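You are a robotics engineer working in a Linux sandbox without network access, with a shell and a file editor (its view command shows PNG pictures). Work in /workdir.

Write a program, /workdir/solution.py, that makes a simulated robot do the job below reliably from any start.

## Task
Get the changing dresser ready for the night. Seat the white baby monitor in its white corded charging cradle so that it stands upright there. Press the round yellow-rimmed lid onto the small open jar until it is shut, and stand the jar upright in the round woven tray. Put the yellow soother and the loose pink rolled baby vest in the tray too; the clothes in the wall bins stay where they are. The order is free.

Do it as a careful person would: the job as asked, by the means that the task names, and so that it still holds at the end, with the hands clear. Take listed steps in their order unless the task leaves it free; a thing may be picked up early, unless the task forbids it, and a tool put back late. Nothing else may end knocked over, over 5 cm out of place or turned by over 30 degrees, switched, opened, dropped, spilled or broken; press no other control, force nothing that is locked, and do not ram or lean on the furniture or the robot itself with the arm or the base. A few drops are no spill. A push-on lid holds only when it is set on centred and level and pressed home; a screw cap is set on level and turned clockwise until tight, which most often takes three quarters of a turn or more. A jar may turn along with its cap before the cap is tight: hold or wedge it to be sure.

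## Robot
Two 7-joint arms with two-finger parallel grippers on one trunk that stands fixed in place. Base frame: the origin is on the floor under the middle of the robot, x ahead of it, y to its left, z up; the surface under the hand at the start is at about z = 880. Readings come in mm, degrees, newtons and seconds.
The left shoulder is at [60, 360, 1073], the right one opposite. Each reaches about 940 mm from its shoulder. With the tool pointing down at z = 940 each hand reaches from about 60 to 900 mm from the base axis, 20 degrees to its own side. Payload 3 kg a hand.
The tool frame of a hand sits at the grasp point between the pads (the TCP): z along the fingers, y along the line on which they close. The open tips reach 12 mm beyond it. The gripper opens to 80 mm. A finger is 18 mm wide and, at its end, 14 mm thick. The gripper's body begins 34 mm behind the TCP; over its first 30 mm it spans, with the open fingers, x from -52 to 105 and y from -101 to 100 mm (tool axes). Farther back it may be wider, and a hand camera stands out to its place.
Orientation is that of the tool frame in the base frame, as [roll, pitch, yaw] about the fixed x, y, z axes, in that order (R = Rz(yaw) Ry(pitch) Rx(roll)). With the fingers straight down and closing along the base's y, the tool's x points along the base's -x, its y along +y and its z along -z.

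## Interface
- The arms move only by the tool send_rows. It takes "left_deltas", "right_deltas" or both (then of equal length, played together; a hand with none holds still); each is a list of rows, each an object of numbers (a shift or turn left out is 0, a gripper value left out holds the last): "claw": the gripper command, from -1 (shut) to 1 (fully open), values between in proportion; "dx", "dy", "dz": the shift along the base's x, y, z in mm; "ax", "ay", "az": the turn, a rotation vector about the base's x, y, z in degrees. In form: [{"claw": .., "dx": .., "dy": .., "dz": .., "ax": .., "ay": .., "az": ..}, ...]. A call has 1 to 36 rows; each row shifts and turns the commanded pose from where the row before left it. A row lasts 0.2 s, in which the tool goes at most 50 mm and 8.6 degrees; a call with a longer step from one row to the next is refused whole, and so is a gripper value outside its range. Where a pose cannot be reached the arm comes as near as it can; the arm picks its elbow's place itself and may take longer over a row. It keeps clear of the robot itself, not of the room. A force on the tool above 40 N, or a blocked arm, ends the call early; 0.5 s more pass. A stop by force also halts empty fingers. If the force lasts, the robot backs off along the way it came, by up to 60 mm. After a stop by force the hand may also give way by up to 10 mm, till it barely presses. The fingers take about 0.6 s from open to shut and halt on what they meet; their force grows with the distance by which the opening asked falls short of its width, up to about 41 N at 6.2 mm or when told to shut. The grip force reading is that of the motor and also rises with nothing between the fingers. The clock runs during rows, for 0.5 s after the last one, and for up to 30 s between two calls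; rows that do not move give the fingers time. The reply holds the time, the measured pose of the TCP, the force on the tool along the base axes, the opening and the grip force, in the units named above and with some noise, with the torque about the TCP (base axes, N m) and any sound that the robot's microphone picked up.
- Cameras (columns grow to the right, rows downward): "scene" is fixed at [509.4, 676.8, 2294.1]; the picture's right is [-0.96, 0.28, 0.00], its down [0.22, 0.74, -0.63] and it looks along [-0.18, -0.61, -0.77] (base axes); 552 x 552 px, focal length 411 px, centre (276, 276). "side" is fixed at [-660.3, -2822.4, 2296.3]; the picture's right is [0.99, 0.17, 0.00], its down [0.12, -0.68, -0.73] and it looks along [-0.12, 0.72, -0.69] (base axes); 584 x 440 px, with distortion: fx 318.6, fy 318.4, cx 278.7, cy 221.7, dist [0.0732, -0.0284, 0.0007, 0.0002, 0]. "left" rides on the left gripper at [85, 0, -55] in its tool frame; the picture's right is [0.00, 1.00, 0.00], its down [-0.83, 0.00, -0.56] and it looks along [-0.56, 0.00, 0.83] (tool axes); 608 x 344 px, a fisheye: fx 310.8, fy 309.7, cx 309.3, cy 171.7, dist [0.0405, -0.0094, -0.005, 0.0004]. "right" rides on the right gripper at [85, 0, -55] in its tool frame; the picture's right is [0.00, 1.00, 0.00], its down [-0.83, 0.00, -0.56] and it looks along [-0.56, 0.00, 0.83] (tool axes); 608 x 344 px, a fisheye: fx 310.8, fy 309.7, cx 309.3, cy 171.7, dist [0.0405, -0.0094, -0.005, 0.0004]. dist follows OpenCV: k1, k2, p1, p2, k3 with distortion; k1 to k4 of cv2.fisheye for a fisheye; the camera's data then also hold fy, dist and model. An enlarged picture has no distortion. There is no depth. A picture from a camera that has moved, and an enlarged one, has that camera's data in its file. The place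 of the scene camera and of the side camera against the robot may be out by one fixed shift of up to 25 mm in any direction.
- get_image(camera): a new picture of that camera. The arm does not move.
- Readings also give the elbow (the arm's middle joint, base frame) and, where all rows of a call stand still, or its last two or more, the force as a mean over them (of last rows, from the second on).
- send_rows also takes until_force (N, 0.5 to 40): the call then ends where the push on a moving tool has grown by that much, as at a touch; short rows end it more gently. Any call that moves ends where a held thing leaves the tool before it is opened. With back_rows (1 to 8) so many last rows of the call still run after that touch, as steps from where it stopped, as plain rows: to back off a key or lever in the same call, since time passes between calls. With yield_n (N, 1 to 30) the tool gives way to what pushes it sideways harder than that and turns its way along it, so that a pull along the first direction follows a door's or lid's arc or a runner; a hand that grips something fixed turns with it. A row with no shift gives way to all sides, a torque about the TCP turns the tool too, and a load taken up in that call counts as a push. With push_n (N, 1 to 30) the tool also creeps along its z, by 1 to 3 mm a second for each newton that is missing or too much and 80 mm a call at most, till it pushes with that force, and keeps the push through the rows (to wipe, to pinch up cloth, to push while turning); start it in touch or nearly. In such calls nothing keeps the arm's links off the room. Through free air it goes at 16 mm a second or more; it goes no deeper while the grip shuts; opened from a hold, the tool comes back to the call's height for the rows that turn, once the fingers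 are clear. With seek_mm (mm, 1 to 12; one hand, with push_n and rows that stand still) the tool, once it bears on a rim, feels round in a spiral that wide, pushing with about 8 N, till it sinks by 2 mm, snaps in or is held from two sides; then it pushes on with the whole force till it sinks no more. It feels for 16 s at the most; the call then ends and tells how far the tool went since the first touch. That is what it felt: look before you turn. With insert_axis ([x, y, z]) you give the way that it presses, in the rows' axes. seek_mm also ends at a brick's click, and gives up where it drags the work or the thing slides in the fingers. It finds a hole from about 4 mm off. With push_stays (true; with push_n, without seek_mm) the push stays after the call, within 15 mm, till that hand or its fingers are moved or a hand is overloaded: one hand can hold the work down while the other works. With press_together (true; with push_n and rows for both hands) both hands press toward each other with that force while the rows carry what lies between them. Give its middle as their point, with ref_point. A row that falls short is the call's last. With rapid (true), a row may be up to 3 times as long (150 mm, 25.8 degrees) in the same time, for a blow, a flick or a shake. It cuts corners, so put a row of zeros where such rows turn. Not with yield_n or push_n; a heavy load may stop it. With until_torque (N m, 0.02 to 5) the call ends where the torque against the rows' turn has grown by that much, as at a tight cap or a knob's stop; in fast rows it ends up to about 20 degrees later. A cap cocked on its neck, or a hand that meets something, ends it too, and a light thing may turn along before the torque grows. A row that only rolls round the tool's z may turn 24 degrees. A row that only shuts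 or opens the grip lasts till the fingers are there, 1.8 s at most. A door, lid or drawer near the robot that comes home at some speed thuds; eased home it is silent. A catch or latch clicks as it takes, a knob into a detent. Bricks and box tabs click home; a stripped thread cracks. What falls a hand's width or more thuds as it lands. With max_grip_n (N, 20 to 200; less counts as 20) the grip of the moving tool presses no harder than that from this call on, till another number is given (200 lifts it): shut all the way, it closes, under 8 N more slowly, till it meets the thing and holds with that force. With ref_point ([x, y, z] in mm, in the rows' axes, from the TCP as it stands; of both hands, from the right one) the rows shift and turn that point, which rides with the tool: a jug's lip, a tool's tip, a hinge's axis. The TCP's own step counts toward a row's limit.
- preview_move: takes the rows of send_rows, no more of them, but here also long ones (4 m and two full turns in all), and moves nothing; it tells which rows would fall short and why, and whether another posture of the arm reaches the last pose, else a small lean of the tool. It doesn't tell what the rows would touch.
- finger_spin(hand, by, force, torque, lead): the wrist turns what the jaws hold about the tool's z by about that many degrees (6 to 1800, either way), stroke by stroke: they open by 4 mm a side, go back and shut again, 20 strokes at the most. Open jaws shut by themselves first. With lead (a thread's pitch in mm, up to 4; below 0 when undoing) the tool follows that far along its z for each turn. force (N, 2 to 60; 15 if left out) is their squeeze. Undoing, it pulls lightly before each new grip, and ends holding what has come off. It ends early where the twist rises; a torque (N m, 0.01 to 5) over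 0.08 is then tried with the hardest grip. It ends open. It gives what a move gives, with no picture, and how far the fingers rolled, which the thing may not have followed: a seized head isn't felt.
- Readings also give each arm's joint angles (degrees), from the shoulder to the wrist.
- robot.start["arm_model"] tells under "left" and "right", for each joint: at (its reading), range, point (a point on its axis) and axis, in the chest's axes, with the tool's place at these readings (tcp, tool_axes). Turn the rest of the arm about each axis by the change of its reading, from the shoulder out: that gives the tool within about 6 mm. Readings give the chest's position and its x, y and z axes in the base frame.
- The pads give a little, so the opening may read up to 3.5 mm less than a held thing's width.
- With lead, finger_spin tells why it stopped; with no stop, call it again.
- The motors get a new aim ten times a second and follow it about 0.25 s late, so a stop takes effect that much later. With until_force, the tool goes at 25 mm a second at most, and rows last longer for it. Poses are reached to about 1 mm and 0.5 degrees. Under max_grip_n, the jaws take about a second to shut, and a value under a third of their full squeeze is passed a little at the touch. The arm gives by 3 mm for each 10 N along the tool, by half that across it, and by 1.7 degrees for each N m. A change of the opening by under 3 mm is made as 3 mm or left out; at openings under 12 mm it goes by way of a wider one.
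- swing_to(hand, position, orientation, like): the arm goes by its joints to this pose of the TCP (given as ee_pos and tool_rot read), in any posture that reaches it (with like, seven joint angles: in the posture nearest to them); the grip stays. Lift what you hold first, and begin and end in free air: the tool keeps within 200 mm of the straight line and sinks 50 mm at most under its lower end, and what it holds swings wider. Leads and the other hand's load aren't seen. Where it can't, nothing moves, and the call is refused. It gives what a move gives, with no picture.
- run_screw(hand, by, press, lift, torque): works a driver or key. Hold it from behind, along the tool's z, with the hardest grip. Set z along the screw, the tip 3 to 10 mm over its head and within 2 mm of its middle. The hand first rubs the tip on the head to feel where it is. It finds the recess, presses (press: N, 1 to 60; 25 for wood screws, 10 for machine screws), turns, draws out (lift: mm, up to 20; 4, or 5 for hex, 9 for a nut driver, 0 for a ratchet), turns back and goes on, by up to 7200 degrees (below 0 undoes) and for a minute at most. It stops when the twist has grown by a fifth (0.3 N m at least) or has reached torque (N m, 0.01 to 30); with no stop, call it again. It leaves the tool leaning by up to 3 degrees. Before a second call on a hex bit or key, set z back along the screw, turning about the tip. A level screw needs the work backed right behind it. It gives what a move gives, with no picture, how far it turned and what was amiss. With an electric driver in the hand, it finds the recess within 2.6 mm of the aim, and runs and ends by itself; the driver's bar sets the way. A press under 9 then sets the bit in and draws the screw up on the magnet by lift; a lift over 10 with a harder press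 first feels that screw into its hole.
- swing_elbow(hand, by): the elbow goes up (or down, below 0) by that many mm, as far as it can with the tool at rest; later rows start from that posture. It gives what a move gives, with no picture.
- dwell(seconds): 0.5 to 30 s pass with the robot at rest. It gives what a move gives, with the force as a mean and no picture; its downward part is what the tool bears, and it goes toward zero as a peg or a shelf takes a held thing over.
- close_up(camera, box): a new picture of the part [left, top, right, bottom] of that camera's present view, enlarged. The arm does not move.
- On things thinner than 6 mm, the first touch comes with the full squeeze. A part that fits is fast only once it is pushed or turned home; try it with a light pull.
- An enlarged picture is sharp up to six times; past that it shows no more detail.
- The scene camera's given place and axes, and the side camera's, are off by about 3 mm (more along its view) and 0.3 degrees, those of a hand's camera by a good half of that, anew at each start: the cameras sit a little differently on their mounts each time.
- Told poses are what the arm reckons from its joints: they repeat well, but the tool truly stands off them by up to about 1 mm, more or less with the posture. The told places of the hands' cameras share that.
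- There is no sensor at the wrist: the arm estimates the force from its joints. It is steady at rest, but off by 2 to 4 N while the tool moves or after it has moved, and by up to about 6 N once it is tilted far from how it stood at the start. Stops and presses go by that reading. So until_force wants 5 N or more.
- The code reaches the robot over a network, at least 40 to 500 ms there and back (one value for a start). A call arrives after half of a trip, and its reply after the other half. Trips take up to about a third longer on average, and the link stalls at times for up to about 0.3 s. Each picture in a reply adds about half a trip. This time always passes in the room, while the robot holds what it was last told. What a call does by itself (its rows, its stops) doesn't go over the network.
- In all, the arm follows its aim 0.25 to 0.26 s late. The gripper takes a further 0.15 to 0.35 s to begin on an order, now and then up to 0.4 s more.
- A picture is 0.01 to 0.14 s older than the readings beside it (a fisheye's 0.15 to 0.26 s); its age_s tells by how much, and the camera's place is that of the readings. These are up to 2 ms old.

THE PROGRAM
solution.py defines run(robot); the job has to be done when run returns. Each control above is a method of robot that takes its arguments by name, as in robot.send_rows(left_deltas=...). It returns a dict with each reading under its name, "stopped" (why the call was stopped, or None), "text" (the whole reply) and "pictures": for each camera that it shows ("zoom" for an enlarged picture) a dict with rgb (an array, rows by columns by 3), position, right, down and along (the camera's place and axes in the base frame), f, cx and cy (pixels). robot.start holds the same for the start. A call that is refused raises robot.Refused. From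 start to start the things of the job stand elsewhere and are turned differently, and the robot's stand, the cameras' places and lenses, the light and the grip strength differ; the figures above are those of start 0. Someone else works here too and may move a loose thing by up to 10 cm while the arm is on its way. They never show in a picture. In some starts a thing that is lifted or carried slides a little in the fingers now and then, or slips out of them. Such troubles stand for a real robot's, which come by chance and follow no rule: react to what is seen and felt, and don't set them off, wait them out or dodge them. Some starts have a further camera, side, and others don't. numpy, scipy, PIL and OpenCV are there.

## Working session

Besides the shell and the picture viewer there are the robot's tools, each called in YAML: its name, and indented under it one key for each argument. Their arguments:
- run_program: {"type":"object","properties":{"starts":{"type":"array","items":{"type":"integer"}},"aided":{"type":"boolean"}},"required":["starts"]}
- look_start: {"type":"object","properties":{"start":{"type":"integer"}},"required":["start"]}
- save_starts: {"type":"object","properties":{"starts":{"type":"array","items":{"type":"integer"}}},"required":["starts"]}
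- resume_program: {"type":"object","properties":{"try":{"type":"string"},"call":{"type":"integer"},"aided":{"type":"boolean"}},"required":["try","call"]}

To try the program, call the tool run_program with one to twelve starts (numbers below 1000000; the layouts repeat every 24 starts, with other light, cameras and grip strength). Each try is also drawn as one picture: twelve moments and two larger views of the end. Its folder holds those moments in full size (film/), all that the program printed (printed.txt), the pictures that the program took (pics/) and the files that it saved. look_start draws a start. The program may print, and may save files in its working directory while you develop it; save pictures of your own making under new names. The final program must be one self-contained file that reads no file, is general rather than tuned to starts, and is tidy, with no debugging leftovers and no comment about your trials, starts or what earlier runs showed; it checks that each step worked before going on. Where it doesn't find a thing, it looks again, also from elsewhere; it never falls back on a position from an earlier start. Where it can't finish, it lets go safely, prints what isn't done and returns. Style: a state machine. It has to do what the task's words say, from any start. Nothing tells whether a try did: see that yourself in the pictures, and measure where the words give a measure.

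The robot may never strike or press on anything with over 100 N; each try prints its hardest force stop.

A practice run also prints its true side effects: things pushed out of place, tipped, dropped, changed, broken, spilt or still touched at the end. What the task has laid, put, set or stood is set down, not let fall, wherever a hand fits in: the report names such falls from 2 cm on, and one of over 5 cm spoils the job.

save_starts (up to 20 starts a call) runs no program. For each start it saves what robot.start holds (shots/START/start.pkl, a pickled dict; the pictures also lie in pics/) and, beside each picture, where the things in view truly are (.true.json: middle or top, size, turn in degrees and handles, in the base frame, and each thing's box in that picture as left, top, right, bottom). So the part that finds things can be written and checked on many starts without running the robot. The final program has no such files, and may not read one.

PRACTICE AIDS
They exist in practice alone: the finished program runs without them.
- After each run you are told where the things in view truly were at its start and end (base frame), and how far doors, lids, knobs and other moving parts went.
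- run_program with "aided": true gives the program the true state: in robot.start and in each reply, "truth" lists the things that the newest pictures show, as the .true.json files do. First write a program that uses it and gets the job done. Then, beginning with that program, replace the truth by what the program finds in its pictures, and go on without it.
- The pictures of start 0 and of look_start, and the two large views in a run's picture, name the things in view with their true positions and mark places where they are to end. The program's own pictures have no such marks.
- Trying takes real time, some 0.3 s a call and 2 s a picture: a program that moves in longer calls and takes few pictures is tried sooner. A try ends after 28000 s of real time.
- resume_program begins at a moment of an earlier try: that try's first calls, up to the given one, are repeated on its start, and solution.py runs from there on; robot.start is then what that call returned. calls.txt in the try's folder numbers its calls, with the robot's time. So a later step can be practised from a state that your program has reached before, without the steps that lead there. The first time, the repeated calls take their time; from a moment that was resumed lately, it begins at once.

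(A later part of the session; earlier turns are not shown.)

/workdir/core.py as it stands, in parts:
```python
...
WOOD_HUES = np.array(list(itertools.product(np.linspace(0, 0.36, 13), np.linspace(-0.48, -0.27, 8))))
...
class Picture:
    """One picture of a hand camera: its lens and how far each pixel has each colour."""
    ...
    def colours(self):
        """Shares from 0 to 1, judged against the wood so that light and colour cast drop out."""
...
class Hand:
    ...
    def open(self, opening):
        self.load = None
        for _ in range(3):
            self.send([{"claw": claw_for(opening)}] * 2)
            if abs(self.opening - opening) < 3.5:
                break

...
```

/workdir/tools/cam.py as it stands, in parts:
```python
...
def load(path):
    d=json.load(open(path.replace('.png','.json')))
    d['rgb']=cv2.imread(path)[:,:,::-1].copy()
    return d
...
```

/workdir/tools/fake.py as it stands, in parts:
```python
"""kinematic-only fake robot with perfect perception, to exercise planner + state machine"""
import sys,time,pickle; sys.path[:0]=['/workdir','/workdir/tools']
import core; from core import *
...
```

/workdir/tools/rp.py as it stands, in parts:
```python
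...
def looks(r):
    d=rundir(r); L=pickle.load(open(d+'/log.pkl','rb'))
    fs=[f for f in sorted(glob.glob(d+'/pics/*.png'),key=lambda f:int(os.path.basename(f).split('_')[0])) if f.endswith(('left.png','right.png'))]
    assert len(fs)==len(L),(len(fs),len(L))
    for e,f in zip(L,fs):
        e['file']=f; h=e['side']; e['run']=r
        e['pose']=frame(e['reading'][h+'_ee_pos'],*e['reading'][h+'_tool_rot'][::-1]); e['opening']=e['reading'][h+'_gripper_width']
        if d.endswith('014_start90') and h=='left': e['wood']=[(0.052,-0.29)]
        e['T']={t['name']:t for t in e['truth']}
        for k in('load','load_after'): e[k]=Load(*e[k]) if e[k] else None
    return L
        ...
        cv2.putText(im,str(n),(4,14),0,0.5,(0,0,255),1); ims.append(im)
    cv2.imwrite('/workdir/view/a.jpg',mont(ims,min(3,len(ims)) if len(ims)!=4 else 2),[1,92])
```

run_program:
  starts: [400,401,402,403,404,405,406,407,408,409,410,411]

```text
start 400: the program ran to its end; ended at 249 s after 195 calls; force stops 0; side effects: none; picture: runs/030_start400/film.png
truly, at the start (base frame, mm): baby monitor middle [485.0, 50.0, 951.0], turned -146.0 degrees; monitor cradle seat top [738.0, 240.0, 908.0], turned -84.0 degrees; shaver charger middle [-1346.0, -2517.0, 875.0], turned 96.0 degrees; clay mask jar middle [703.0, 75.0, 905.0], turned -55.0 degrees; seagrass tray middle [755.0, -165.0, 904.0], turned 97.0 degrees; soother middle [594.0, 75.0, 895.0], turned -163.0 degrees; rolled baby vest middle [465.0, -302.0, 902.0], turned 74.0 degrees; week rack monday bin middle [792.0, 150.0, 1194.0], turned to -0.0 degrees (shut 0.0, open 48.0); rolled baby leggings middle [813.0, 125.0, 1178.0], turned -84.0 degrees; week rack tuesday bin middle [805.0,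 19.0, 1194.0], turned to -0.0 degrees (shut 0.0, open 48.0); week rack wednesday bin middle [818.0, -112.0, 1194.0], turned to -0.0 degrees (shut 0.0, open 48.0); week rack thursday bin middle [831.0, -244.0, 1194.0], turned to -0.0 degrees (shut 0.0, open 48.0); rolled baby leggings middle [838.0, -138.0, 1178.0], turned -84.0 degrees; rolled baby vest middle [846.0, -215.0, 1178.0], turned -84.0 degrees; rolled baby vest middle [833.0, -83.0, 1178.0], turned -84.0 degrees; rolled baby leggings middle [826.0, -7.0, 1178.0], turned -84.0 degrees
truly, at the end (base frame, mm): baby monitor middle [736.0, 238.0, 979.0], turned -84.0 degrees; monitor cradle seat top [738.0, 240.0, 908.0], turned -84.0 degrees; shaver charger middle [-1346.0, -2517.0, 875.0], turned 96.0 degrees; clay mask jar middle [698.0, -112.0, 911.0], turned -95.0 degrees; seagrass tray middle [755.0, -165.0, 904.0], turned 97.0 degrees; soother middle [683.0, -196.0, 901.0], turned -161.0 degrees; rolled baby vest middle [792.0, -167.0, 908.0], turned 73.0 degrees; rolled used nappy middle [500.0, -608.0, 905.0], turned 36.0 degrees
truly, parts that move: week rack monday bin turns from 0 (shut) to 48 (open) degrees: -0 at the start, -0 to -0 on the way, -0 at the end; week rack tuesday bin turns from 0 (shut) to 48 (open) degrees: -0 at the start, -0 to -0 on the way, -0 at the end; week rack wednesday bin turns from 0 (shut) to 48 (open) degrees: -0 at the start, -0 to -0 on the way, -0 at the end; week rack thursday bin turns from 0 (shut) to 48 (open) degrees: -0 at the start, -0 to -0 on the way, -0 at the end; changing dresser nappy drawer slides from 0 (shut) to 340 (open) mm: 0 at the start, 0 to 0 on the way, 0 at the end; changing dresser cream drawer slides from 0 (shut) to 340 (open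) mm: 0 at the start, 0 to 0 on the way, 0 at the end; week rack friday bin turns from 0 (shut) to 48 (open) degrees: -0 at the start, -0 to -0 on the way, -0 at the end; week rack saturday bin turns from 0 (shut) to 48 (open) degrees: -0 at the start, -0 to -0 on the way, -0 at the end

start 401: the program ran to its end; ended at 352 s after 260 calls; force stops 0; side effects: none; picture: runs/030_start401/film.png
truly, at the start (base frame, mm): baby monitor middle [689.0, 19.0, 951.0], turned 138.0 degrees; monitor cradle seat top [880.0, 197.0, 908.0], turned -95.0 degrees; shaver charger middle [-1691.0, -2112.0, 875.0], turned 85.0 degrees; clay mask jar middle [862.0, 315.0, 905.0], turned -32.0 degrees; seagrass tray middle [801.0, -343.0, 904.0], turned 151.0 degrees; soother middle [504.0, -40.0, 895.0], turned 98.0 degrees; rolled baby vest middle [526.0, -226.0, 902.0], turned 85.0 degrees; lid middle [533.0, 170.0, 885.0], turned -5.0 degrees; week rack thursday bin middle [879.0, -295.0, 1194.0], turned to -0.0 degrees (shut 0.0, open 48.0); rolled baby leggings middle [894.0, -324.0, 1178.0], turned -95.0 degrees; week rack friday bin middle [866.0, -426.0, 1194.0], turned to -0.0 degrees (shut 0.0, open 48.0); week rack wednesday bin middle [891.0, -164.0, 1194.0], turned to -0.0 degrees (shut 0.0, open 48.0); rolled baby leggings middle [882.0, -455.0, 1178.0], turned -95.0 degrees; week rack monday bin middle [916.0, 99.0, 1194.0], turned to -0.0 degrees (shut 0.0, open 48.0); monitor cradle middle [880.0, 197.0, 910.0], turned -95.0 degrees; stacking rings middle [855.0, -413.0, 1447.0], turned -95.0 degrees
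truly, at the end (base frame, mm): baby monitor middle [881.0, 198.0, 979.0], turned -96.0 degrees; monitor cradle seat top [880.0, 197.0, 908.0], turned -95.0 degrees; shaver charger middle [-1691.0, -2112.0, 875.0], turned 85.0 degrees; clay mask jar middle [746.0, -400.0, 911.0], turned -11.0 degrees; seagrass tray middle [801.0, -343.0, 904.0], turned 151.0 degrees; soother middle [799.0, -264.0, 901.0], turned -131.0 degrees; rolled baby vest middle [797.0, -342.0, 908.0], turned 85.0 degrees; rolled used nappy middle [485.0, -589.0, 905.0], turned 25.0 degrees
truly, parts that move: week rack thursday bin turns from 0 (shut) to 48 (open) degrees: -0 at the start, -0 to -0 on the way, -0 at the end; week rack friday bin turns from 0 (shut) to 48 (open) degrees: -0 at the start, -0 to -0 on the way, -0 at the end; week rack wednesday bin turns from 0 (shut) to 48 (open) degrees: -0 at the start, -0 to -0 on the way, -0 at the end; week rack monday bin turns from 0 (shut) to 48 (open) degrees: -0 at the start, -0 to -0 on the way, -0 at the end; week rack tuesday bin turns from 0 (shut) to 48 (open) degrees: -0 at the start, -0 to -0 on the way, -0 at the end; changing dresser nappy drawer slides from 0 (shut) to 340 (open) mm: 0 at the start, 0 to 0 on the way, 0 at the end; week rack saturday bin turns from 0 (shut) to 48 (open) degrees: -0 at the start, -0 to -0 on the way, -0 at the end; week rack sunday bin turns from 0 (shut) to 48 (open) degrees: -0 at the start, -0 to -0 on the way, -0 at the end
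CARRY: the soother slipped from the fingers

start 402: the program ran to its end; ended at 241 s after 171 calls; force stops 0; side effects: none; picture: runs/030_start402/film.png
truly, at the start (base frame, mm): baby monitor middle [457.0, 197.0, 951.0], turned -33.0 degrees; monitor cradle seat top [685.0, 276.0, 908.0], turned -84.0 degrees; shaver charger middle [-1393.0, -2485.0, 875.0], turned 96.0 degrees; clay mask jar middle [418.0, 291.0, 905.0], turned 16.0 degrees; seagrass tray middle [710.0, -223.0, 904.0], turned 55.0 degrees; soother middle [394.0, 53.0, 895.0], turned 173.0 degrees; rolled baby vest middle [420.0, -247.0, 902.0], turned -35.0 degrees; week rack thursday bin middle [778.0, -207.0, 1194.0], turned to -0.0 degrees (shut 0.0, open 48.0); rolled baby vest middle [794.0, -177.0, 1178.0], turned -84.0 degrees; week rack wednesday bin middle [765.0, -75.0, 1194.0], turned to -0.0 degrees (shut 0.0, open 48.0); week rack monday bin middle [739.0, 187.0, 1194.0], turned to -0.0 degrees (shut 0.0, open 48.0); rolled baby leggings middle [799.0, -232.0, 1178.0], turned -84.0 degrees; rolled baby leggings middle [786.0, -101.0, 1178.0], turned -84.0 degrees; rolled baby vest middle [781.0, -46.0, 1178.0], turned -84.0 degrees; rolled baby leggings middle [760.0, 162.0, 1178.0], turned -84.0 degrees; week rack friday bin middle [792.0, -338.0, 1194.0], turned to -0.0 degrees (shut 0.0, open 48.0)
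truly, at the end (base frame, mm): baby monitor middle [684.0, 275.0, 979.0], turned -85.0 degrees; monitor cradle seat top [685.0, 276.0, 908.0], turned -84.0 degrees; shaver charger middle [-1393.0, -2485.0, 875.0], turned 96.0 degrees; clay mask jar middle [655.0, -167.0, 911.0], turned -64.0 degrees; seagrass tray middle [710.0, -223.0, 904.0], turned 55.0 degrees; soother middle [736.0, -251.0, 901.0], turned 131.0 degrees; rolled baby vest middle [632.0, -255.0, 908.0], turned -75.0 degrees; rolled used nappy middle [448.0, -571.0, 905.0], turned 36.0 degrees; rolled used nappy middle [538.0, -562.0, 905.0], turned 6.0 degrees
truly, parts that move: week rack thursday bin turns from 0 (shut) to 48 (open) degrees: -0 at the start, -0 to -0 on the way, -0 at the end; week rack wednesday bin turns from 0 (shut) to 48 (open) degrees: -0 at the start, -0 to -0 on the way, -0 at the end; week rack monday bin turns from 0 (shut) to 48 (open) degrees: -0 at the start, -0 to -0 on the way, -0 at the end; week rack friday bin turns from 0 (shut) to 48 (open) degrees: -0 at the start, -0 to -0 on the way, -0 at the end; week rack tuesday bin turns from 0 (shut) to 48 (open) degrees: -0 at the start, -0 to -0 on the way, -0 at the end; changing dresser nappy drawer slides from 0 (shut) to 340 (open) mm: 0 at the start, 0 to 0 on the way, 0 at the end; changing dresser cream drawer slides from 0 (shut) to 340 (open) mm: 0 at the start, 0 to 0 on the way, 0 at the end; week rack saturday bin turns from 0 (shut) to 48 (open) degrees: -0 at the start, -0 to -0 on the way, -0 at the end
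APPROACH: the soother has moved

start 403: the program ran to its end; ended at 297 s after 199 calls; force stops 0; side effects: none; picture: runs/030_start403/film.png
truly, at the start (base frame, mm): baby monitor middle [362.0, 75.0, 951.0], turned -3.0 degrees; monitor cradle seat top [739.0, 204.0, 908.0], turned -91.0 degrees; shaver charger middle [-1645.0, -2298.0, 875.0], turned 89.0 degrees; clay mask jar middle [534.0, 6.0, 905.0], turned -51.0 degrees; seagrass tray middle [707.0, -319.0, 904.0], turned -104.0 degrees; soother middle [360.0, -36.0, 895.0], turned -20.0 degrees; rolled baby vest middle [393.0, -350.0, 902.0], turned 78.0 degrees; week rack monday bin middle [782.0, 110.0, 1194.0], turned to -0.0 degrees (shut 0.0, open 48.0); rolled baby leggings middle [800.0, 82.0, 1178.0], turned -91.0 degrees; week rack tuesday bin middle [780.0, -22.0, 1194.0], turned to -0.0 degrees (shut 0.0, open 48.0); rolled baby vest middle [798.0, 5.0, 1178.0], turned -91.0 degrees; rolled baby leggings middle [798.0, -50.0, 1178.0], turned -91.0 degrees; teddy bear middle [770.0, 194.0, 1503.0], turned -91.0 degrees; body lotion pump bottle middle [767.0, -6.0, 1468.0], turned -91.0 degrees; week rack thursday bin middle [776.0, -286.0, 1194.0], turned to -0.0 degrees (shut 0.0, open 48.0); rolled baby vest middle [796.0, -127.0, 1178.0], turned -91.0 degrees
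truly, at the end (base frame, mm): baby monitor middle [738.0, 205.0, 979.0], turned -91.0 degrees; monitor cradle seat top [739.0, 204.0, 908.0], turned -91.0 degrees; shaver charger middle [-1645.0, -2298.0, 875.0], turned 89.0 degrees; clay mask jar middle [677.0, -394.0, 911.0], turned 9.0 degrees; seagrass tray middle [707.0, -319.0, 904.0], turned -104.0 degrees; soother middle [746.0, -318.0, 901.0], turned -89.0 degrees; rolled baby vest middle [631.0, -287.0, 908.0], turned 58.0 degrees; rolled used nappy middle [405.0, -610.0, 905.0], turned 29.0 degrees; rolled used nappy middle [495.0, -612.0, 905.0], turned -1.0 degrees
truly, parts that move: week rack monday bin turns from 0 (shut) to 48 (open) degrees: -0 at the start, -0 to -0 on the way, -0 at the end; week rack tuesday bin turns from 0 (shut) to 48 (open) degrees: -0 at the start, -0 to -0 on the way, -0 at the end; week rack thursday bin turns from 0 (shut) to 48 (open) degrees: -0 at the start, -0 to -0 on the way, -0 at the end; week rack wednesday bin turns from 0 (shut) to 48 (open) degrees: -0 at the start, -0 to -0 on the way, -0 at the end; changing dresser nappy drawer slides from 0 (shut) to 340 (open) mm: 0 at the start, 0 to 0 on the way, 0 at the end; changing dresser cream drawer slides from 0 (shut) to 340 (open) mm: 0 at the start, 0 to 0 on the way, 0 at the end; week rack saturday bin turns from 0 (shut) to 48 (open) degrees: -0 at the start, -0 to -0 on the way, -0 at the end; wipes warmer lid turns from 0 (shut) to 105 (open) degrees: -0 at the start, -0 to -0 on the way, -0 at the end
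APPROACH: the monitor has moved
CARRY: the soother slipped from the fingers

start 404: the program ran to its end; ended at 240 s after 177 calls; force stops 0; side effects: none; picture: runs/030_start404/film.png
truly, at the start (base frame, mm): baby monitor middle [543.0, 224.0, 951.0], turned -118.0 degrees; monitor cradle seat top [664.0, 216.0, 908.0], turned -88.0 degrees; shaver charger middle [-1589.0, -2405.0, 875.0], turned 92.0 degrees; clay mask jar middle [313.0, 310.0, 905.0], turned 66.0 degrees; seagrass tray middle [622.0, -163.0, 904.0], turned 5.0 degrees; soother middle [499.0, 46.0, 895.0], turned -162.0 degrees; rolled baby vest middle [405.0, -249.0, 902.0], turned -135.0 degrees; week rack monday bin middle [712.0, 124.0, 1194.0], turned to -0.0 degrees (shut 0.0, open 48.0); rolled baby leggings middle [731.0, 97.0, 1178.0], turned -88.0 degrees; week rack wednesday bin middle [721.0, -140.0, 1194.0], turned to -0.0 degrees (shut 0.0, open 48.0); rolled baby leggings middle [741.0, -167.0, 1178.0], turned -88.0 degrees; rolled baby vest middle [739.0, -112.0, 1178.0], turned -88.0 degrees; week rack thursday bin middle [726.0, -272.0, 1194.0], turned to -0.0 degrees (shut 0.0, open 48.0); rolled baby vest middle [743.0, -244.0, 1178.0], turned -88.0 degrees; week rack tuesday bin middle [717.0, -8.0, 1194.0], turned to -0.0 degrees (shut 0.0, open 48.0); teddy bear middle [696.0, 207.0, 1503.0], turned -88.0 degrees
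truly, at the end (base frame, mm): baby monitor middle [663.0, 218.0, 979.0], turned -88.0 degrees; monitor cradle seat top [664.0, 216.0, 908.0], turned -88.0 degrees; shaver charger middle [-1589.0, -2405.0, 875.0], turned 92.0 degrees; clay mask jar middle [543.0, -164.0, 911.0], turned 65.0 degrees; seagrass tray middle [622.0, -163.0, 904.0], turned 5.0 degrees; soother middle [591.0, -92.0, 901.0], turned -140.0 degrees; rolled baby vest middle [645.0, -137.0, 908.0], turned -73.0 degrees; rolled used nappy middle [373.0, -615.0, 905.0], turned 32.0 degrees; rolled used nappy middle [463.0, -612.0, 905.0], turned 2.0 degrees
truly, parts that move: week rack monday bin turns from 0 (shut) to 48 (open) degrees: -0 at the start, -0 to -0 on the way, -0 at the end; week rack wednesday bin turns from 0 (shut) to 48 (open) degrees: -0 at the start, -0 to -0 on the way, -0 at the end; week rack thursday bin turns from 0 (shut) to 48 (open) degrees: -0 at the start, -0 to -0 on the way, -0 at the end; week rack tuesday bin turns from 0 (shut) to 48 (open) degrees: -0 at the start, -0 to -0 on the way, -0 at the end; changing dresser nappy drawer slides from 0 (shut) to 340 (open) mm: 0 at the start, 0 to 0 on the way, 0 at the end; week rack friday bin turns from 0 (shut) to 48 (open) degrees: -0 at the start, -0 to -0 on the way, -0 at the end

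start 405: the program ran to its end; ended at 270 s after 161 calls; force stops 0; side effects: none; picture: runs/030_start405/film.png
truly, at the start (base frame, mm): baby monitor middle [465.0, 229.0, 951.0], turned -149.0 degrees; monitor cradle seat top [659.0, 210.0, 908.0], turned -87.0 degrees; shaver charger middle [-1562.0, -2437.0, 875.0], turned 93.0 degrees; clay mask jar middle [564.0, 9.0, 905.0], turned 143.0 degrees; seagrass tray middle [627.0, -270.0, 904.0], turned 20.0 degrees; soother middle [269.0, -40.0, 895.0], turned 92.0 degrees; rolled baby vest middle [356.0, -328.0, 902.0], turned -18.0 degrees; week rack monday bin middle [708.0, 118.0, 1194.0], turned to -0.0 degrees (shut 0.0, open 48.0); week rack thursday bin middle [727.0, -278.0, 1194.0], turned to -0.0 degrees (shut 0.0, open 48.0); rolled baby leggings middle [728.0, 91.0, 1178.0], turned -87.0 degrees; week rack friday bin middle [733.0, -409.0, 1194.0], turned to -0.0 degrees (shut 0.0, open 48.0); rolled baby leggings middle [746.0, -304.0, 1178.0], turned -87.0 degrees; week rack tuesday bin middle [715.0, -14.0, 1194.0], turned to -0.0 degrees (shut 0.0, open 48.0); rolled baby vest middle [750.0, -381.0, 1178.0], turned -87.0 degrees; rolled baby vest middle [744.0, -249.0, 1178.0], turned -87.0 degrees; rolled baby vest middle [731.0, 14.0, 1178.0], turned -87.0 degrees
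truly, at the end (base frame, mm): baby monitor middle [658.0, 210.0, 979.0], turned -87.0 degrees; monitor cradle seat top [659.0, 210.0, 908.0], turned -87.0 degrees; shaver charger middle [-1562.0, -2437.0, 875.0], turned 93.0 degrees; clay mask jar middle [553.0, -302.0, 911.0], turned 139.0 degrees; seagrass tray middle [627.0, -270.0, 904.0], turned 20.0 degrees; soother middle [595.0, -199.0, 901.0], turned 150.0 degrees; rolled baby vest middle [627.0, -272.0, 908.0], turned 42.0 degrees; rolled used nappy middle [378.0, -624.0, 905.0], turned 33.0 degrees; rolled used nappy middle [468.0, -620.0, 905.0], turned 3.0 degrees
truly, parts that move: week rack monday bin turns from 0 (shut) to 48 (open) degrees: -0 at the start, -0 to -0 on the way, -0 at the end; week rack thursday bin turns from 0 (shut) to 48 (open) degrees: -0 at the start, -0 to -0 on the way, -0 at the end; week rack friday bin turns from 0 (shut) to 48 (open) degrees: -0 at the start, -0 to -0 on the way, -0 at the end; week rack tuesday bin turns from 0 (shut) to 48 (open) degrees: -0 at the start, -0 to -0 on the way, -0 at the end; week rack wednesday bin turns from 0 (shut) to 48 (open) degrees: -0 at the start, -0 to -0 on the way, -0 at the end; changing dresser nappy drawer slides from 0 (shut) to 340 (open) mm: 0 at the start, 0 to 0 on the way, 0 at the end; changing dresser cream drawer slides from 0 (shut) to 340 (open) mm: 0 at the start, 0 to 0 on the way, 0 at the end; week rack saturday bin turns from 0 (shut) to 48 (open) degrees: -0 at the start, -0 to -0 on the way, -0 at the end

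start 406: the program ran to its end; ended at 220 s after 174 calls; force stops 0; side effects: none; picture: runs/030_start406/film.png
truly, at the start (base frame, mm): baby monitor middle [463.0, 199.0, 951.0], turned -80.0 degrees; monitor cradle seat top [674.0, 304.0, 908.0], turned -84.0 degrees; shaver charger middle [-1412.0, -2451.0, 875.0], turned 96.0 degrees; clay mask jar middle [508.0, 369.0, 905.0], turned 117.0 degrees; seagrass tray middle [667.0, -232.0, 904.0], turned -84.0 degrees; soother middle [317.0, 12.0, 895.0], turned -149.0 degrees; rolled baby vest middle [347.0, -238.0, 902.0], turned -109.0 degrees; week rack monday bin middle [727.0, 215.0, 1194.0], turned to -0.0 degrees (shut 0.0, open 48.0); rolled baby leggings middle [748.0, 189.0, 1178.0], turned -84.0 degrees; week rack thursday bin middle [766.0, -179.0, 1194.0], turned to -0.0 degrees (shut 0.0, open 48.0); week rack wednesday bin middle [753.0, -48.0, 1194.0], turned to -0.0 degrees (shut 0.0, open 48.0); rolled baby vest middle [756.0, 113.0, 1178.0], turned -84.0 degrees; week rack tuesday bin middle [740.0, 83.0, 1194.0], turned to -0.0 degrees (shut 0.0, open 48.0); rolled baby vest middle [781.0, -150.0, 1178.0], turned -84.0 degrees; teddy bear middle [707.0, 297.0, 1503.0], turned -84.0 degrees; rolled baby leggings middle [774.0, -74.0, 1178.0], turned -84.0 degrees
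truly, at the end (base frame, mm): baby monitor middle [671.0, 304.0, 979.0], turned -84.0 degrees; monitor cradle seat top [674.0, 304.0, 908.0], turned -84.0 degrees; shaver charger middle [-1412.0, -2451.0, 875.0], turned 96.0 degrees; clay mask jar middle [586.0, -232.0, 911.0], turned 118.0 degrees; seagrass tray middle [667.0, -232.0, 904.0], turned -84.0 degrees; soother middle [640.0, -162.0, 901.0], turned -86.0 degrees; rolled baby vest middle [699.0, -262.0, 908.0], turned 71.0 degrees; rolled used nappy middle [435.0, -543.0, 905.0], turned 36.0 degrees; rolled used nappy middle [524.0, -534.0, 905.0], turned 6.0 degrees
truly, parts that move: week rack monday bin turns from 0 (shut) to 48 (open) degrees: -0 at the start, -0 to -0 on the way, -0 at the end; week rack thursday bin turns from 0 (shut) to 48 (open) degrees: -0 at the start, -0 to -0 on the way, -0 at the end; week rack wednesday bin turns from 0 (shut) to 48 (open) degrees: -0 at the start, -0 to -0 on the way, -0 at the end; week rack tuesday bin turns from 0 (shut) to 48 (open) degrees: -0 at the start, -0 to -0 on the way, -0 at the end; changing dresser nappy drawer slides from 0 (shut) to 340 (open) mm: 0 at the start, 0 to 0 on the way, 0 at the end; changing dresser cream drawer slides from 0 (shut) to 340 (open) mm: 0 at the start, 0 to 0 on the way, 0 at the end; week rack saturday bin turns from 0 (shut) to 48 (open) degrees: -0 at the start, -0 to -0 on the way, -0 at the end; week rack sunday bin turns from 0 (shut) to 48 (open) degrees: -0 at the start, -0 to -0 on the way, -0 at the end

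start 407: the program ran to its end; ended at 309 s after 168 calls; force stops 0; side effects: none; picture: runs/030_start407/film.png
truly, at the start (base frame, mm): baby monitor middle [355.0, 99.0, 951.0], turned -38.0 degrees; monitor cradle seat top [657.0, 285.0, 908.0], turned -83.0 degrees; shaver charger middle [-1360.0, -2521.0, 875.0], turned 97.0 degrees; clay mask jar middle [489.0, 384.0, 905.0], turned -140.0 degrees; seagrass tray middle [681.0, -145.0, 904.0], turned -47.0 degrees; soother middle [499.0, 187.0, 895.0], turned -155.0 degrees; rolled baby vest middle [412.0, -253.0, 902.0], turned -66.0 degrees; week rack wednesday bin middle [745.0, -65.0, 1194.0], turned to -0.0 degrees (shut 0.0, open 48.0); week rack monday bin middle [713.0, 197.0, 1194.0], turned to -0.0 degrees (shut 0.0, open 48.0); week rack thursday bin middle [761.0, -196.0, 1194.0], turned to -0.0 degrees (shut 0.0, open 48.0); rolled baby vest middle [776.0, -167.0, 1178.0], turned -83.0 degrees; rolled baby leggings middle [734.0, 172.0, 1178.0], turned -83.0 degrees; rolled baby leggings middle [782.0, -221.0, 1178.0], turned -83.0 degrees; week rack tuesday bin middle [729.0, 66.0, 1194.0], turned to -0.0 degrees (shut 0.0, open 48.0); rolled baby leggings middle [750.0, 41.0, 1178.0], turned -83.0 degrees; lid middle [324.0, 183.0, 885.0], turned 7.0 degrees
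truly, at the end (base frame, mm): baby monitor middle [656.0, 285.0, 979.0], turned -83.0 degrees; monitor cradle seat top [657.0, 285.0, 908.0], turned -83.0 degrees; shaver charger middle [-1360.0, -2521.0, 875.0], turned 97.0 degrees; clay mask jar middle [608.0, -176.0, 911.0], turned -140.0 degrees; seagrass tray middle [681.0, -145.0, 904.0], turned -47.0 degrees; soother middle [625.0, -90.0, 901.0], turned -157.0 degrees; rolled baby vest middle [682.0, -145.0, 908.0], turned 94.0 degrees; rolled used nappy middle [439.0, -568.0, 905.0], turned 37.0 degrees; rolled used nappy middle [528.0, -557.0, 905.0], turned 7.0 degrees
truly, parts that move: week rack wednesday bin turns from 0 (shut) to 48 (open) degrees: -0 at the start, -0 to -0 on the way, -0 at the end; week rack monday bin turns from 0 (shut) to 48 (open) degrees: -0 at the start, -0 to -0 on the way, -0 at the end; week rack thursday bin turns from 0 (shut) to 48 (open) degrees: -0 at the start, -0 to -0 on the way, -0 at the end; week rack tuesday bin turns from 0 (shut) to 48 (open) degrees: -0 at the start, -0 to -0 on the way, -0 at the end; changing dresser nappy drawer slides from 0 (shut) to 340 (open) mm: 0 at the start, 0 to 0 on the way, 0 at the end; week rack friday bin turns from 0 (shut) to 48 (open) degrees: -0 at the start, -0 to -0 on the way, -0 at the end; changing dresser cream drawer slides from 0 (shut) to 340 (open) mm: 0 at the start, 0 to 0 on the way, 0 at the end; week rack saturday bin turns from 0 (shut) to 48 (open) degrees: -0 at the start, -0 to -0 on the way, -0 at the end

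start 408: the program ran to its end; ended at 222 s after 164 calls; force stops 0; side effects: none; picture: runs/030_start408/film.png
truly, at the start (base frame, mm): baby monitor middle [680.0, 60.0, 951.0], turned 65.0 degrees; monitor cradle seat top [842.0, 197.0, 908.0], turned -93.0 degrees; shaver charger middle [-1646.0, -2200.0, 875.0], turned 87.0 degrees; clay mask jar middle [522.0, 295.0, 905.0], turned 30.0 degrees; seagrass tray middle [676.0, -252.0, 904.0], turned -98.0 degrees; soother middle [445.0, -174.0, 895.0], turned 82.0 degrees; rolled baby vest middle [450.0, -261.0, 902.0], turned 86.0 degrees; week rack monday bin middle [881.0, 101.0, 1194.0], turned to -0.0 degrees (shut 0.0, open 48.0); week rack thursday bin middle [858.0, -295.0, 1194.0], turned to -0.0 degrees (shut 0.0, open 48.0); week rack wednesday bin middle [866.0, -163.0, 1194.0], turned to -0.0 degrees (shut 0.0, open 48.0); rolled baby vest middle [878.0, -268.0, 1178.0], turned -93.0 degrees; rolled baby leggings middle [882.0, -192.0, 1178.0], turned -93.0 degrees; rolled baby leggings middle [898.0, 72.0, 1178.0], turned -93.0 degrees; rolled baby leggings middle [875.0, -323.0, 1178.0], turned -93.0 degrees; week rack friday bin middle [850.0, -427.0, 1194.0], turned to -0.0 degrees (shut 0.0, open 48.0); rolled baby vest middle [870.0, -400.0, 1178.0], turned -93.0 degrees
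truly, at the end (base frame, mm): baby monitor middle [841.0, 198.0, 979.0], turned -93.0 degrees; monitor cradle seat top [842.0, 197.0, 908.0], turned -93.0 degrees; shaver charger middle [-1646.0, -2200.0, 875.0], turned 87.0 degrees; clay mask jar middle [601.0, -222.0, 911.0], turned 11.0 degrees; seagrass tray middle [676.0, -252.0, 904.0], turned -98.0 degrees; soother middle [675.0, -173.0, 901.0], turned 139.0 degrees; rolled baby vest middle [713.0, -253.0, 908.0], turned 86.0 degrees; rolled used nappy middle [474.0, -603.0, 905.0], turned 27.0 degrees
truly, parts that move: week rack monday bin turns from 0 (shut) to 48 (open) degrees: -0 at the start, -0 to -0 on the way, -0 at the end; week rack thursday bin turns from 0 (shut) to 48 (open) degrees: -0 at the start, -0 to -0 on the way, -0 at the end; week rack wednesday bin turns from 0 (shut) to 48 (open) degrees: -0 at the start, -0 to -0 on the way, -0 at the end; week rack friday bin turns from 0 (shut) to 48 (open) degrees: -0 at the start, -0 to -0 on the way, -0 at the end; week rack tuesday bin turns from 0 (shut) to 48 (open) degrees: -0 at the start, -0 to -0 on the way, -0 at the end; changing dresser nappy drawer slides from 0 (shut) to 340 (open) mm: 0 at the start, 0 to 0 on the way, 0 at the end; changing dresser cream drawer slides from 0 (shut) to 340 (open) mm: 0 at the start, 0 to 0 on the way, 0 at the end

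start 409: the program ran to its end; ended at 307 s after 230 calls; force stops 0; side effects: none; picture: runs/030_start409/film.png
truly, at the start (base frame, mm): baby monitor middle [627.0, -64.0, 951.0], turned 97.0 degrees; monitor cradle seat top [687.0, 221.0, 908.0], turned -90.0 degrees; shaver charger middle [-1676.0, -2300.0, 875.0], turned 90.0 degrees; clay mask jar middle [539.0, 85.0, 905.0], turned -87.0 degrees; seagrass tray middle [661.0, -339.0, 904.0], turned -43.0 degrees; soother middle [454.0, 22.0, 895.0], turned 143.0 degrees; rolled baby vest middle [342.0, -106.0, 902.0], turned 67.0 degrees; week rack thursday bin middle [728.0, -270.0, 1194.0], turned to -0.0 degrees (shut 0.0, open 48.0); week rack wednesday bin middle [729.0, -138.0, 1194.0], turned to -0.0 degrees (shut 0.0, open 48.0); rolled baby vest middle [746.0, -242.0, 1178.0], turned -90.0 degrees; rolled baby leggings middle [747.0, -165.0, 1178.0], turned -90.0 degrees; rolled baby leggings middle [746.0, -297.0, 1178.0], turned -90.0 degrees; week rack monday bin middle [731.0, 126.0, 1194.0], turned to -0.0 degrees (shut 0.0, open 48.0); rolled baby vest middle [747.0, -110.0, 1178.0], turned -90.0 degrees; rolled baby leggings middle [749.0, 99.0, 1178.0], turned -90.0 degrees; week rack tuesday bin middle [730.0, -6.0, 1194.0], turned to -0.0 degrees (shut 0.0, open 48.0)
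truly, at the end (base frame, mm): baby monitor middle [687.0, 223.0, 979.0], turned -91.0 degrees; monitor cradle seat top [687.0, 221.0, 908.0], turned -90.0 degrees; shaver charger middle [-1676.0, -2300.0, 875.0], turned 90.0 degrees; clay mask jar middle [580.0, -340.0, 911.0], turned -87.0 degrees; seagrass tray middle [661.0, -339.0, 904.0], turned -43.0 degrees; soother middle [629.0, -412.0, 901.0], turned 62.0 degrees; rolled baby vest middle [659.0, -339.0, 908.0], turned -91.0 degrees; rolled used nappy middle [360.0, -597.0, 905.0], turned 30.0 degrees; rolled used nappy middle [450.0, -597.0, 905.0], turned 0.0 degrees
truly, parts that move: week rack thursday bin turns from 0 (shut) to 48 (open) degrees: -0 at the start, -0 to -0 on the way, -0 at the end; week rack wednesday bin turns from 0 (shut) to 48 (open) degrees: -0 at the start, -0 to -0 on the way, -0 at the end; week rack monday bin turns from 0 (shut) to 48 (open) degrees: -0 at the start, -0 to -0 on the way, -0 at the end; week rack tuesday bin turns from 0 (shut) to 48 (open) degrees: -0 at the start, -0 to -0 on the way, -0 at the end; changing dresser nappy drawer slides from 0 (shut) to 340 (open) mm: 0 at the start, 0 to 0 on the way, 0 at the end; week rack saturday bin turns from 0 (shut) to 48 (open) degrees: -0 at the start, -0 to -0 on the way, -0 at the end; wipes warmer lid turns from 0 (shut) to 105 (open) degrees: -0 at the start, -0 to -0 on the way, -0 at the end; changing dresser cream drawer slides from 0 (shut) to 340 (open) mm: 0 at the start, 0 to 0 on the way, 0 at the end
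APPROACH: the soother has moved

start 410: the program ran to its end; ended at 265 s after 198 calls; force stops 0; side effects: none; picture: runs/030_start410/film.png
truly, at the start (base frame, mm): baby monitor middle [454.0, 183.0, 951.0], turned -137.0 degrees; monitor cradle seat top [703.0, 94.0, 908.0], turned -96.0 degrees; shaver charger middle [-1889.0, -2192.0, 875.0], turned 84.0 degrees; clay mask jar middle [567.0, 52.0, 905.0], turned 76.0 degrees; seagrass tray middle [641.0, -277.0, 904.0], turned 69.0 degrees; soother middle [360.0, -124.0, 895.0], turned -177.0 degrees; rolled baby vest middle [329.0, -323.0, 902.0], turned -175.0 degrees; week rack wednesday bin middle [711.0, -267.0, 1194.0], turned to -0.0 degrees (shut 0.0, open 48.0); week rack tuesday bin middle [724.0, -135.0, 1194.0], turned to -0.0 degrees (shut 0.0, open 48.0); week rack thursday bin middle [697.0, -398.0, 1194.0], turned to -0.0 degrees (shut 0.0, open 48.0); rolled baby leggings middle [740.0, -165.0, 1178.0], turned -96.0 degrees; rolled baby vest middle [718.0, -373.0, 1178.0], turned -96.0 degrees; lid middle [356.0, 70.0, 885.0], turned -6.0 degrees; week rack monday bin middle [738.0, -4.0, 1194.0], turned to -0.0 degrees (shut 0.0, open 48.0); rolled baby vest middle [745.0, -110.0, 1178.0], turned -96.0 degrees; rolled baby leggings middle [753.0, -33.0, 1178.0], turned -96.0 degrees
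truly, at the end (base frame, mm): baby monitor middle [702.0, 94.0, 979.0], turned -97.0 degrees; monitor cradle seat top [703.0, 94.0, 908.0], turned -96.0 degrees; shaver charger middle [-1889.0, -2192.0, 875.0], turned 84.0 degrees; clay mask jar middle [567.0, -251.0, 911.0], turned 39.0 degrees; seagrass tray middle [641.0, -277.0, 904.0], turned 69.0 degrees; soother middle [611.0, -350.0, 901.0], turned 106.0 degrees; rolled baby vest middle [662.0, -251.0, 908.0], turned -57.0 degrees; rolled used nappy middle [300.0, -689.0, 905.0], turned 24.0 degrees; rolled used nappy middle [390.0, -698.0, 905.0], turned -6.0 degrees; week rack friday bin middle [684.0, -529.0, 1194.0], turned to -0.0 degrees (shut 0.0, open 48.0)
truly, parts that move: week rack wednesday bin turns from 0 (shut) to 48 (open) degrees: -0 at the start, -0 to -0 on the way, -0 at the end; week rack tuesday bin turns from 0 (shut) to 48 (open) degrees: -0 at the start, -0 to -0 on the way, -0 at the end; week rack thursday bin turns from 0 (shut) to 48 (open) degrees: -0 at the start, -0 to -0 on the way, -0 at the end; week rack monday bin turns from 0 (shut) to 48 (open) degrees: -0 at the start, -0 to -0 on the way, -0 at the end; week rack friday bin turns from 0 (shut) to 48 (open) degrees: -0 at the start, -0 to -0 on the way, -0 at the end; changing dresser nappy drawer slides from 0 (shut) to 340 (open) mm: 0 at the start, 0 to 0 on the way, 0 at the end; week rack saturday bin turns from 0 (shut) to 48 (open) degrees: -0 at the start, -0 to -0 on the way, -0 at the end
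CARRY: the soother slipped from the fingers

start 411: the program ran to its end; ended at 340 s after 183 calls; force stops 0; side effects: none; picture: runs/030_start411/film.png
truly, at the start (base frame, mm): baby monitor middle [483.0, 251.0, 951.0], turned -148.0 degrees; monitor cradle seat top [679.0, 181.0, 908.0], turned -93.0 degrees; shaver charger middle [-1775.0, -2252.0, 875.0], turned 87.0 degrees; clay mask jar middle [342.0, 230.0, 905.0], turned 73.0 degrees; seagrass tray middle [613.0, -188.0, 904.0], turned -166.0 degrees; soother middle [275.0, -191.0, 895.0], turned -148.0 degrees; rolled baby vest middle [301.0, -66.0, 902.0], turned -146.0 degrees; week rack wednesday bin middle [707.0, -178.0, 1194.0], turned to -0.0 degrees (shut 0.0, open 48.0); rolled baby vest middle [727.0, -152.0, 1178.0], turned -93.0 degrees; week rack tuesday bin middle [713.0, -47.0, 1194.0], turned to -0.0 degrees (shut 0.0, open 48.0); rolled baby leggings middle [724.0, -207.0, 1178.0], turned -93.0 degrees; week rack thursday bin middle [702.0, -310.0, 1194.0], turned to -0.0 degrees (shut 0.0, open 48.0); week rack monday bin middle [719.0, 85.0, 1194.0], turned to -0.0 degrees (shut 0.0, open 48.0); lid middle [333.0, 137.0, 885.0], turned -3.0 degrees; monitor cradle middle [679.0, 181.0, 910.0], turned -93.0 degrees; monitor cradle plug middle [801.0, 266.0, 1000.0], turned -93.0 degrees
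truly, at the end (base frame, mm): baby monitor middle [679.0, 182.0, 979.0], turned -93.0 degrees; monitor cradle seat top [679.0, 181.0, 908.0], turned -93.0 degrees; shaver charger middle [-1775.0, -2252.0, 875.0], turned 87.0 degrees; clay mask jar middle [556.0, -131.0, 911.0], turned -11.0 degrees; seagrass tray middle [613.0, -188.0, 904.0], turned -166.0 degrees; soother middle [641.0, -163.0, 901.0], turned 12.0 degrees; rolled baby vest middle [581.0, -263.0, 908.0], turned 154.0 degrees; rolled used nappy middle [322.0, -624.0, 905.0], turned 27.0 degrees; rolled used nappy middle [412.0, -628.0, 905.0], turned -3.0 degrees; week rack friday bin middle [696.0, -442.0, 1194.0], turned to -0.0 degrees (shut 0.0, open 48.0)
truly, parts that move: week rack wednesday bin turns from 0 (shut) to 48 (open) degrees: -0 at the start, -0 to -0 on the way, -0 at the end; week rack tuesday bin turns from 0 (shut) to 48 (open) degrees: -0 at the start, -0 to -0 on the way, -0 at the end; week rack thursday bin turns from 0 (shut) to 48 (open) degrees: -0 at the start, -0 to -0 on the way, -0 at the end; week rack monday bin turns from 0 (shut) to 48 (open) degrees: -0 at the start, -0 to -0 on the way, -0 at the end; week rack friday bin turns from 0 (shut) to 48 (open) degrees: -0 at the start, -0 to -0 on the way, -0 at the end; changing dresser nappy drawer slides from 0 (shut) to 340 (open) mm: 0 at the start, 0 to 0 on the way, 0 at the end; week rack saturday bin turns from 0 (shut) to 48 (open) degrees: -0 at the start, -0 to -0 on the way, -0 at the end
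```

```bash
cd /workdir && cat > tools/endv.py <<'EOF'
"""endv.py RUN : crop of the tray in the last picture of each try that shows most wicker + yellow"""
import sys,glob,os,json; sys.path[:0]=['/workdir']
from core import *
ims=[]
for d in sorted(glob.glob(f'/workdir/runs/{int(sys.argv[1]):03d}_start*')):
    fs=[f for f in sorted(glob.glob(d+'/pics/*.png'),key=lambda f:int(os.path.basename(f).split('_')[0])) if f.endswith(('left.png','right.png'))]
    best=None
    for f in fs[-2:]:
        j=json.load(open(f[:-3]+'json')); j['rgb']=cv2.imread(f)[:,:,::-1].copy(); p=Picture(j,WOOD_HUES); m=(p.colours['wicker']>.8).astype(np.uint8)
        c=max(cv2.findContours(m,cv2.RETR_EXTERNAL,cv2.CHAIN_APPROX_SIMPLE)[0],key=cv2.contourArea,default=None)
        if c is not None and p.position[2]>1150 and (best is None or cv2.contourArea(c)>best[0]): best=cv2.contourArea(c),f,cv2.boundingRect(c)
    im=cv2.imread(best[1]); x,y,w,h=best[2]; s=max(w,h)+20
    im=cv2.resize(cv2.getRectSubPix(im,(s,s),(x+w/2,y+h/2)),(330,330),interpolation=cv2.INTER_CUBIC)[::-1,::-1].copy()
    cv2.putText(im,d.split('start')[1],(4,20),0,.7,(0,0,255),2); ims.append(im)
ims+=[ims[0]*0]*(-len(ims)%4)
cv2.imwrite('/workdir/view/a.jpg',np.vstack([np.hstack(ims[i:i+4]) for i in range(0,len(ims),4)]))
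EOF
OMP_NUM_THREADS=1 python3 tools/endv.py 30
```

```text
(no output)
```

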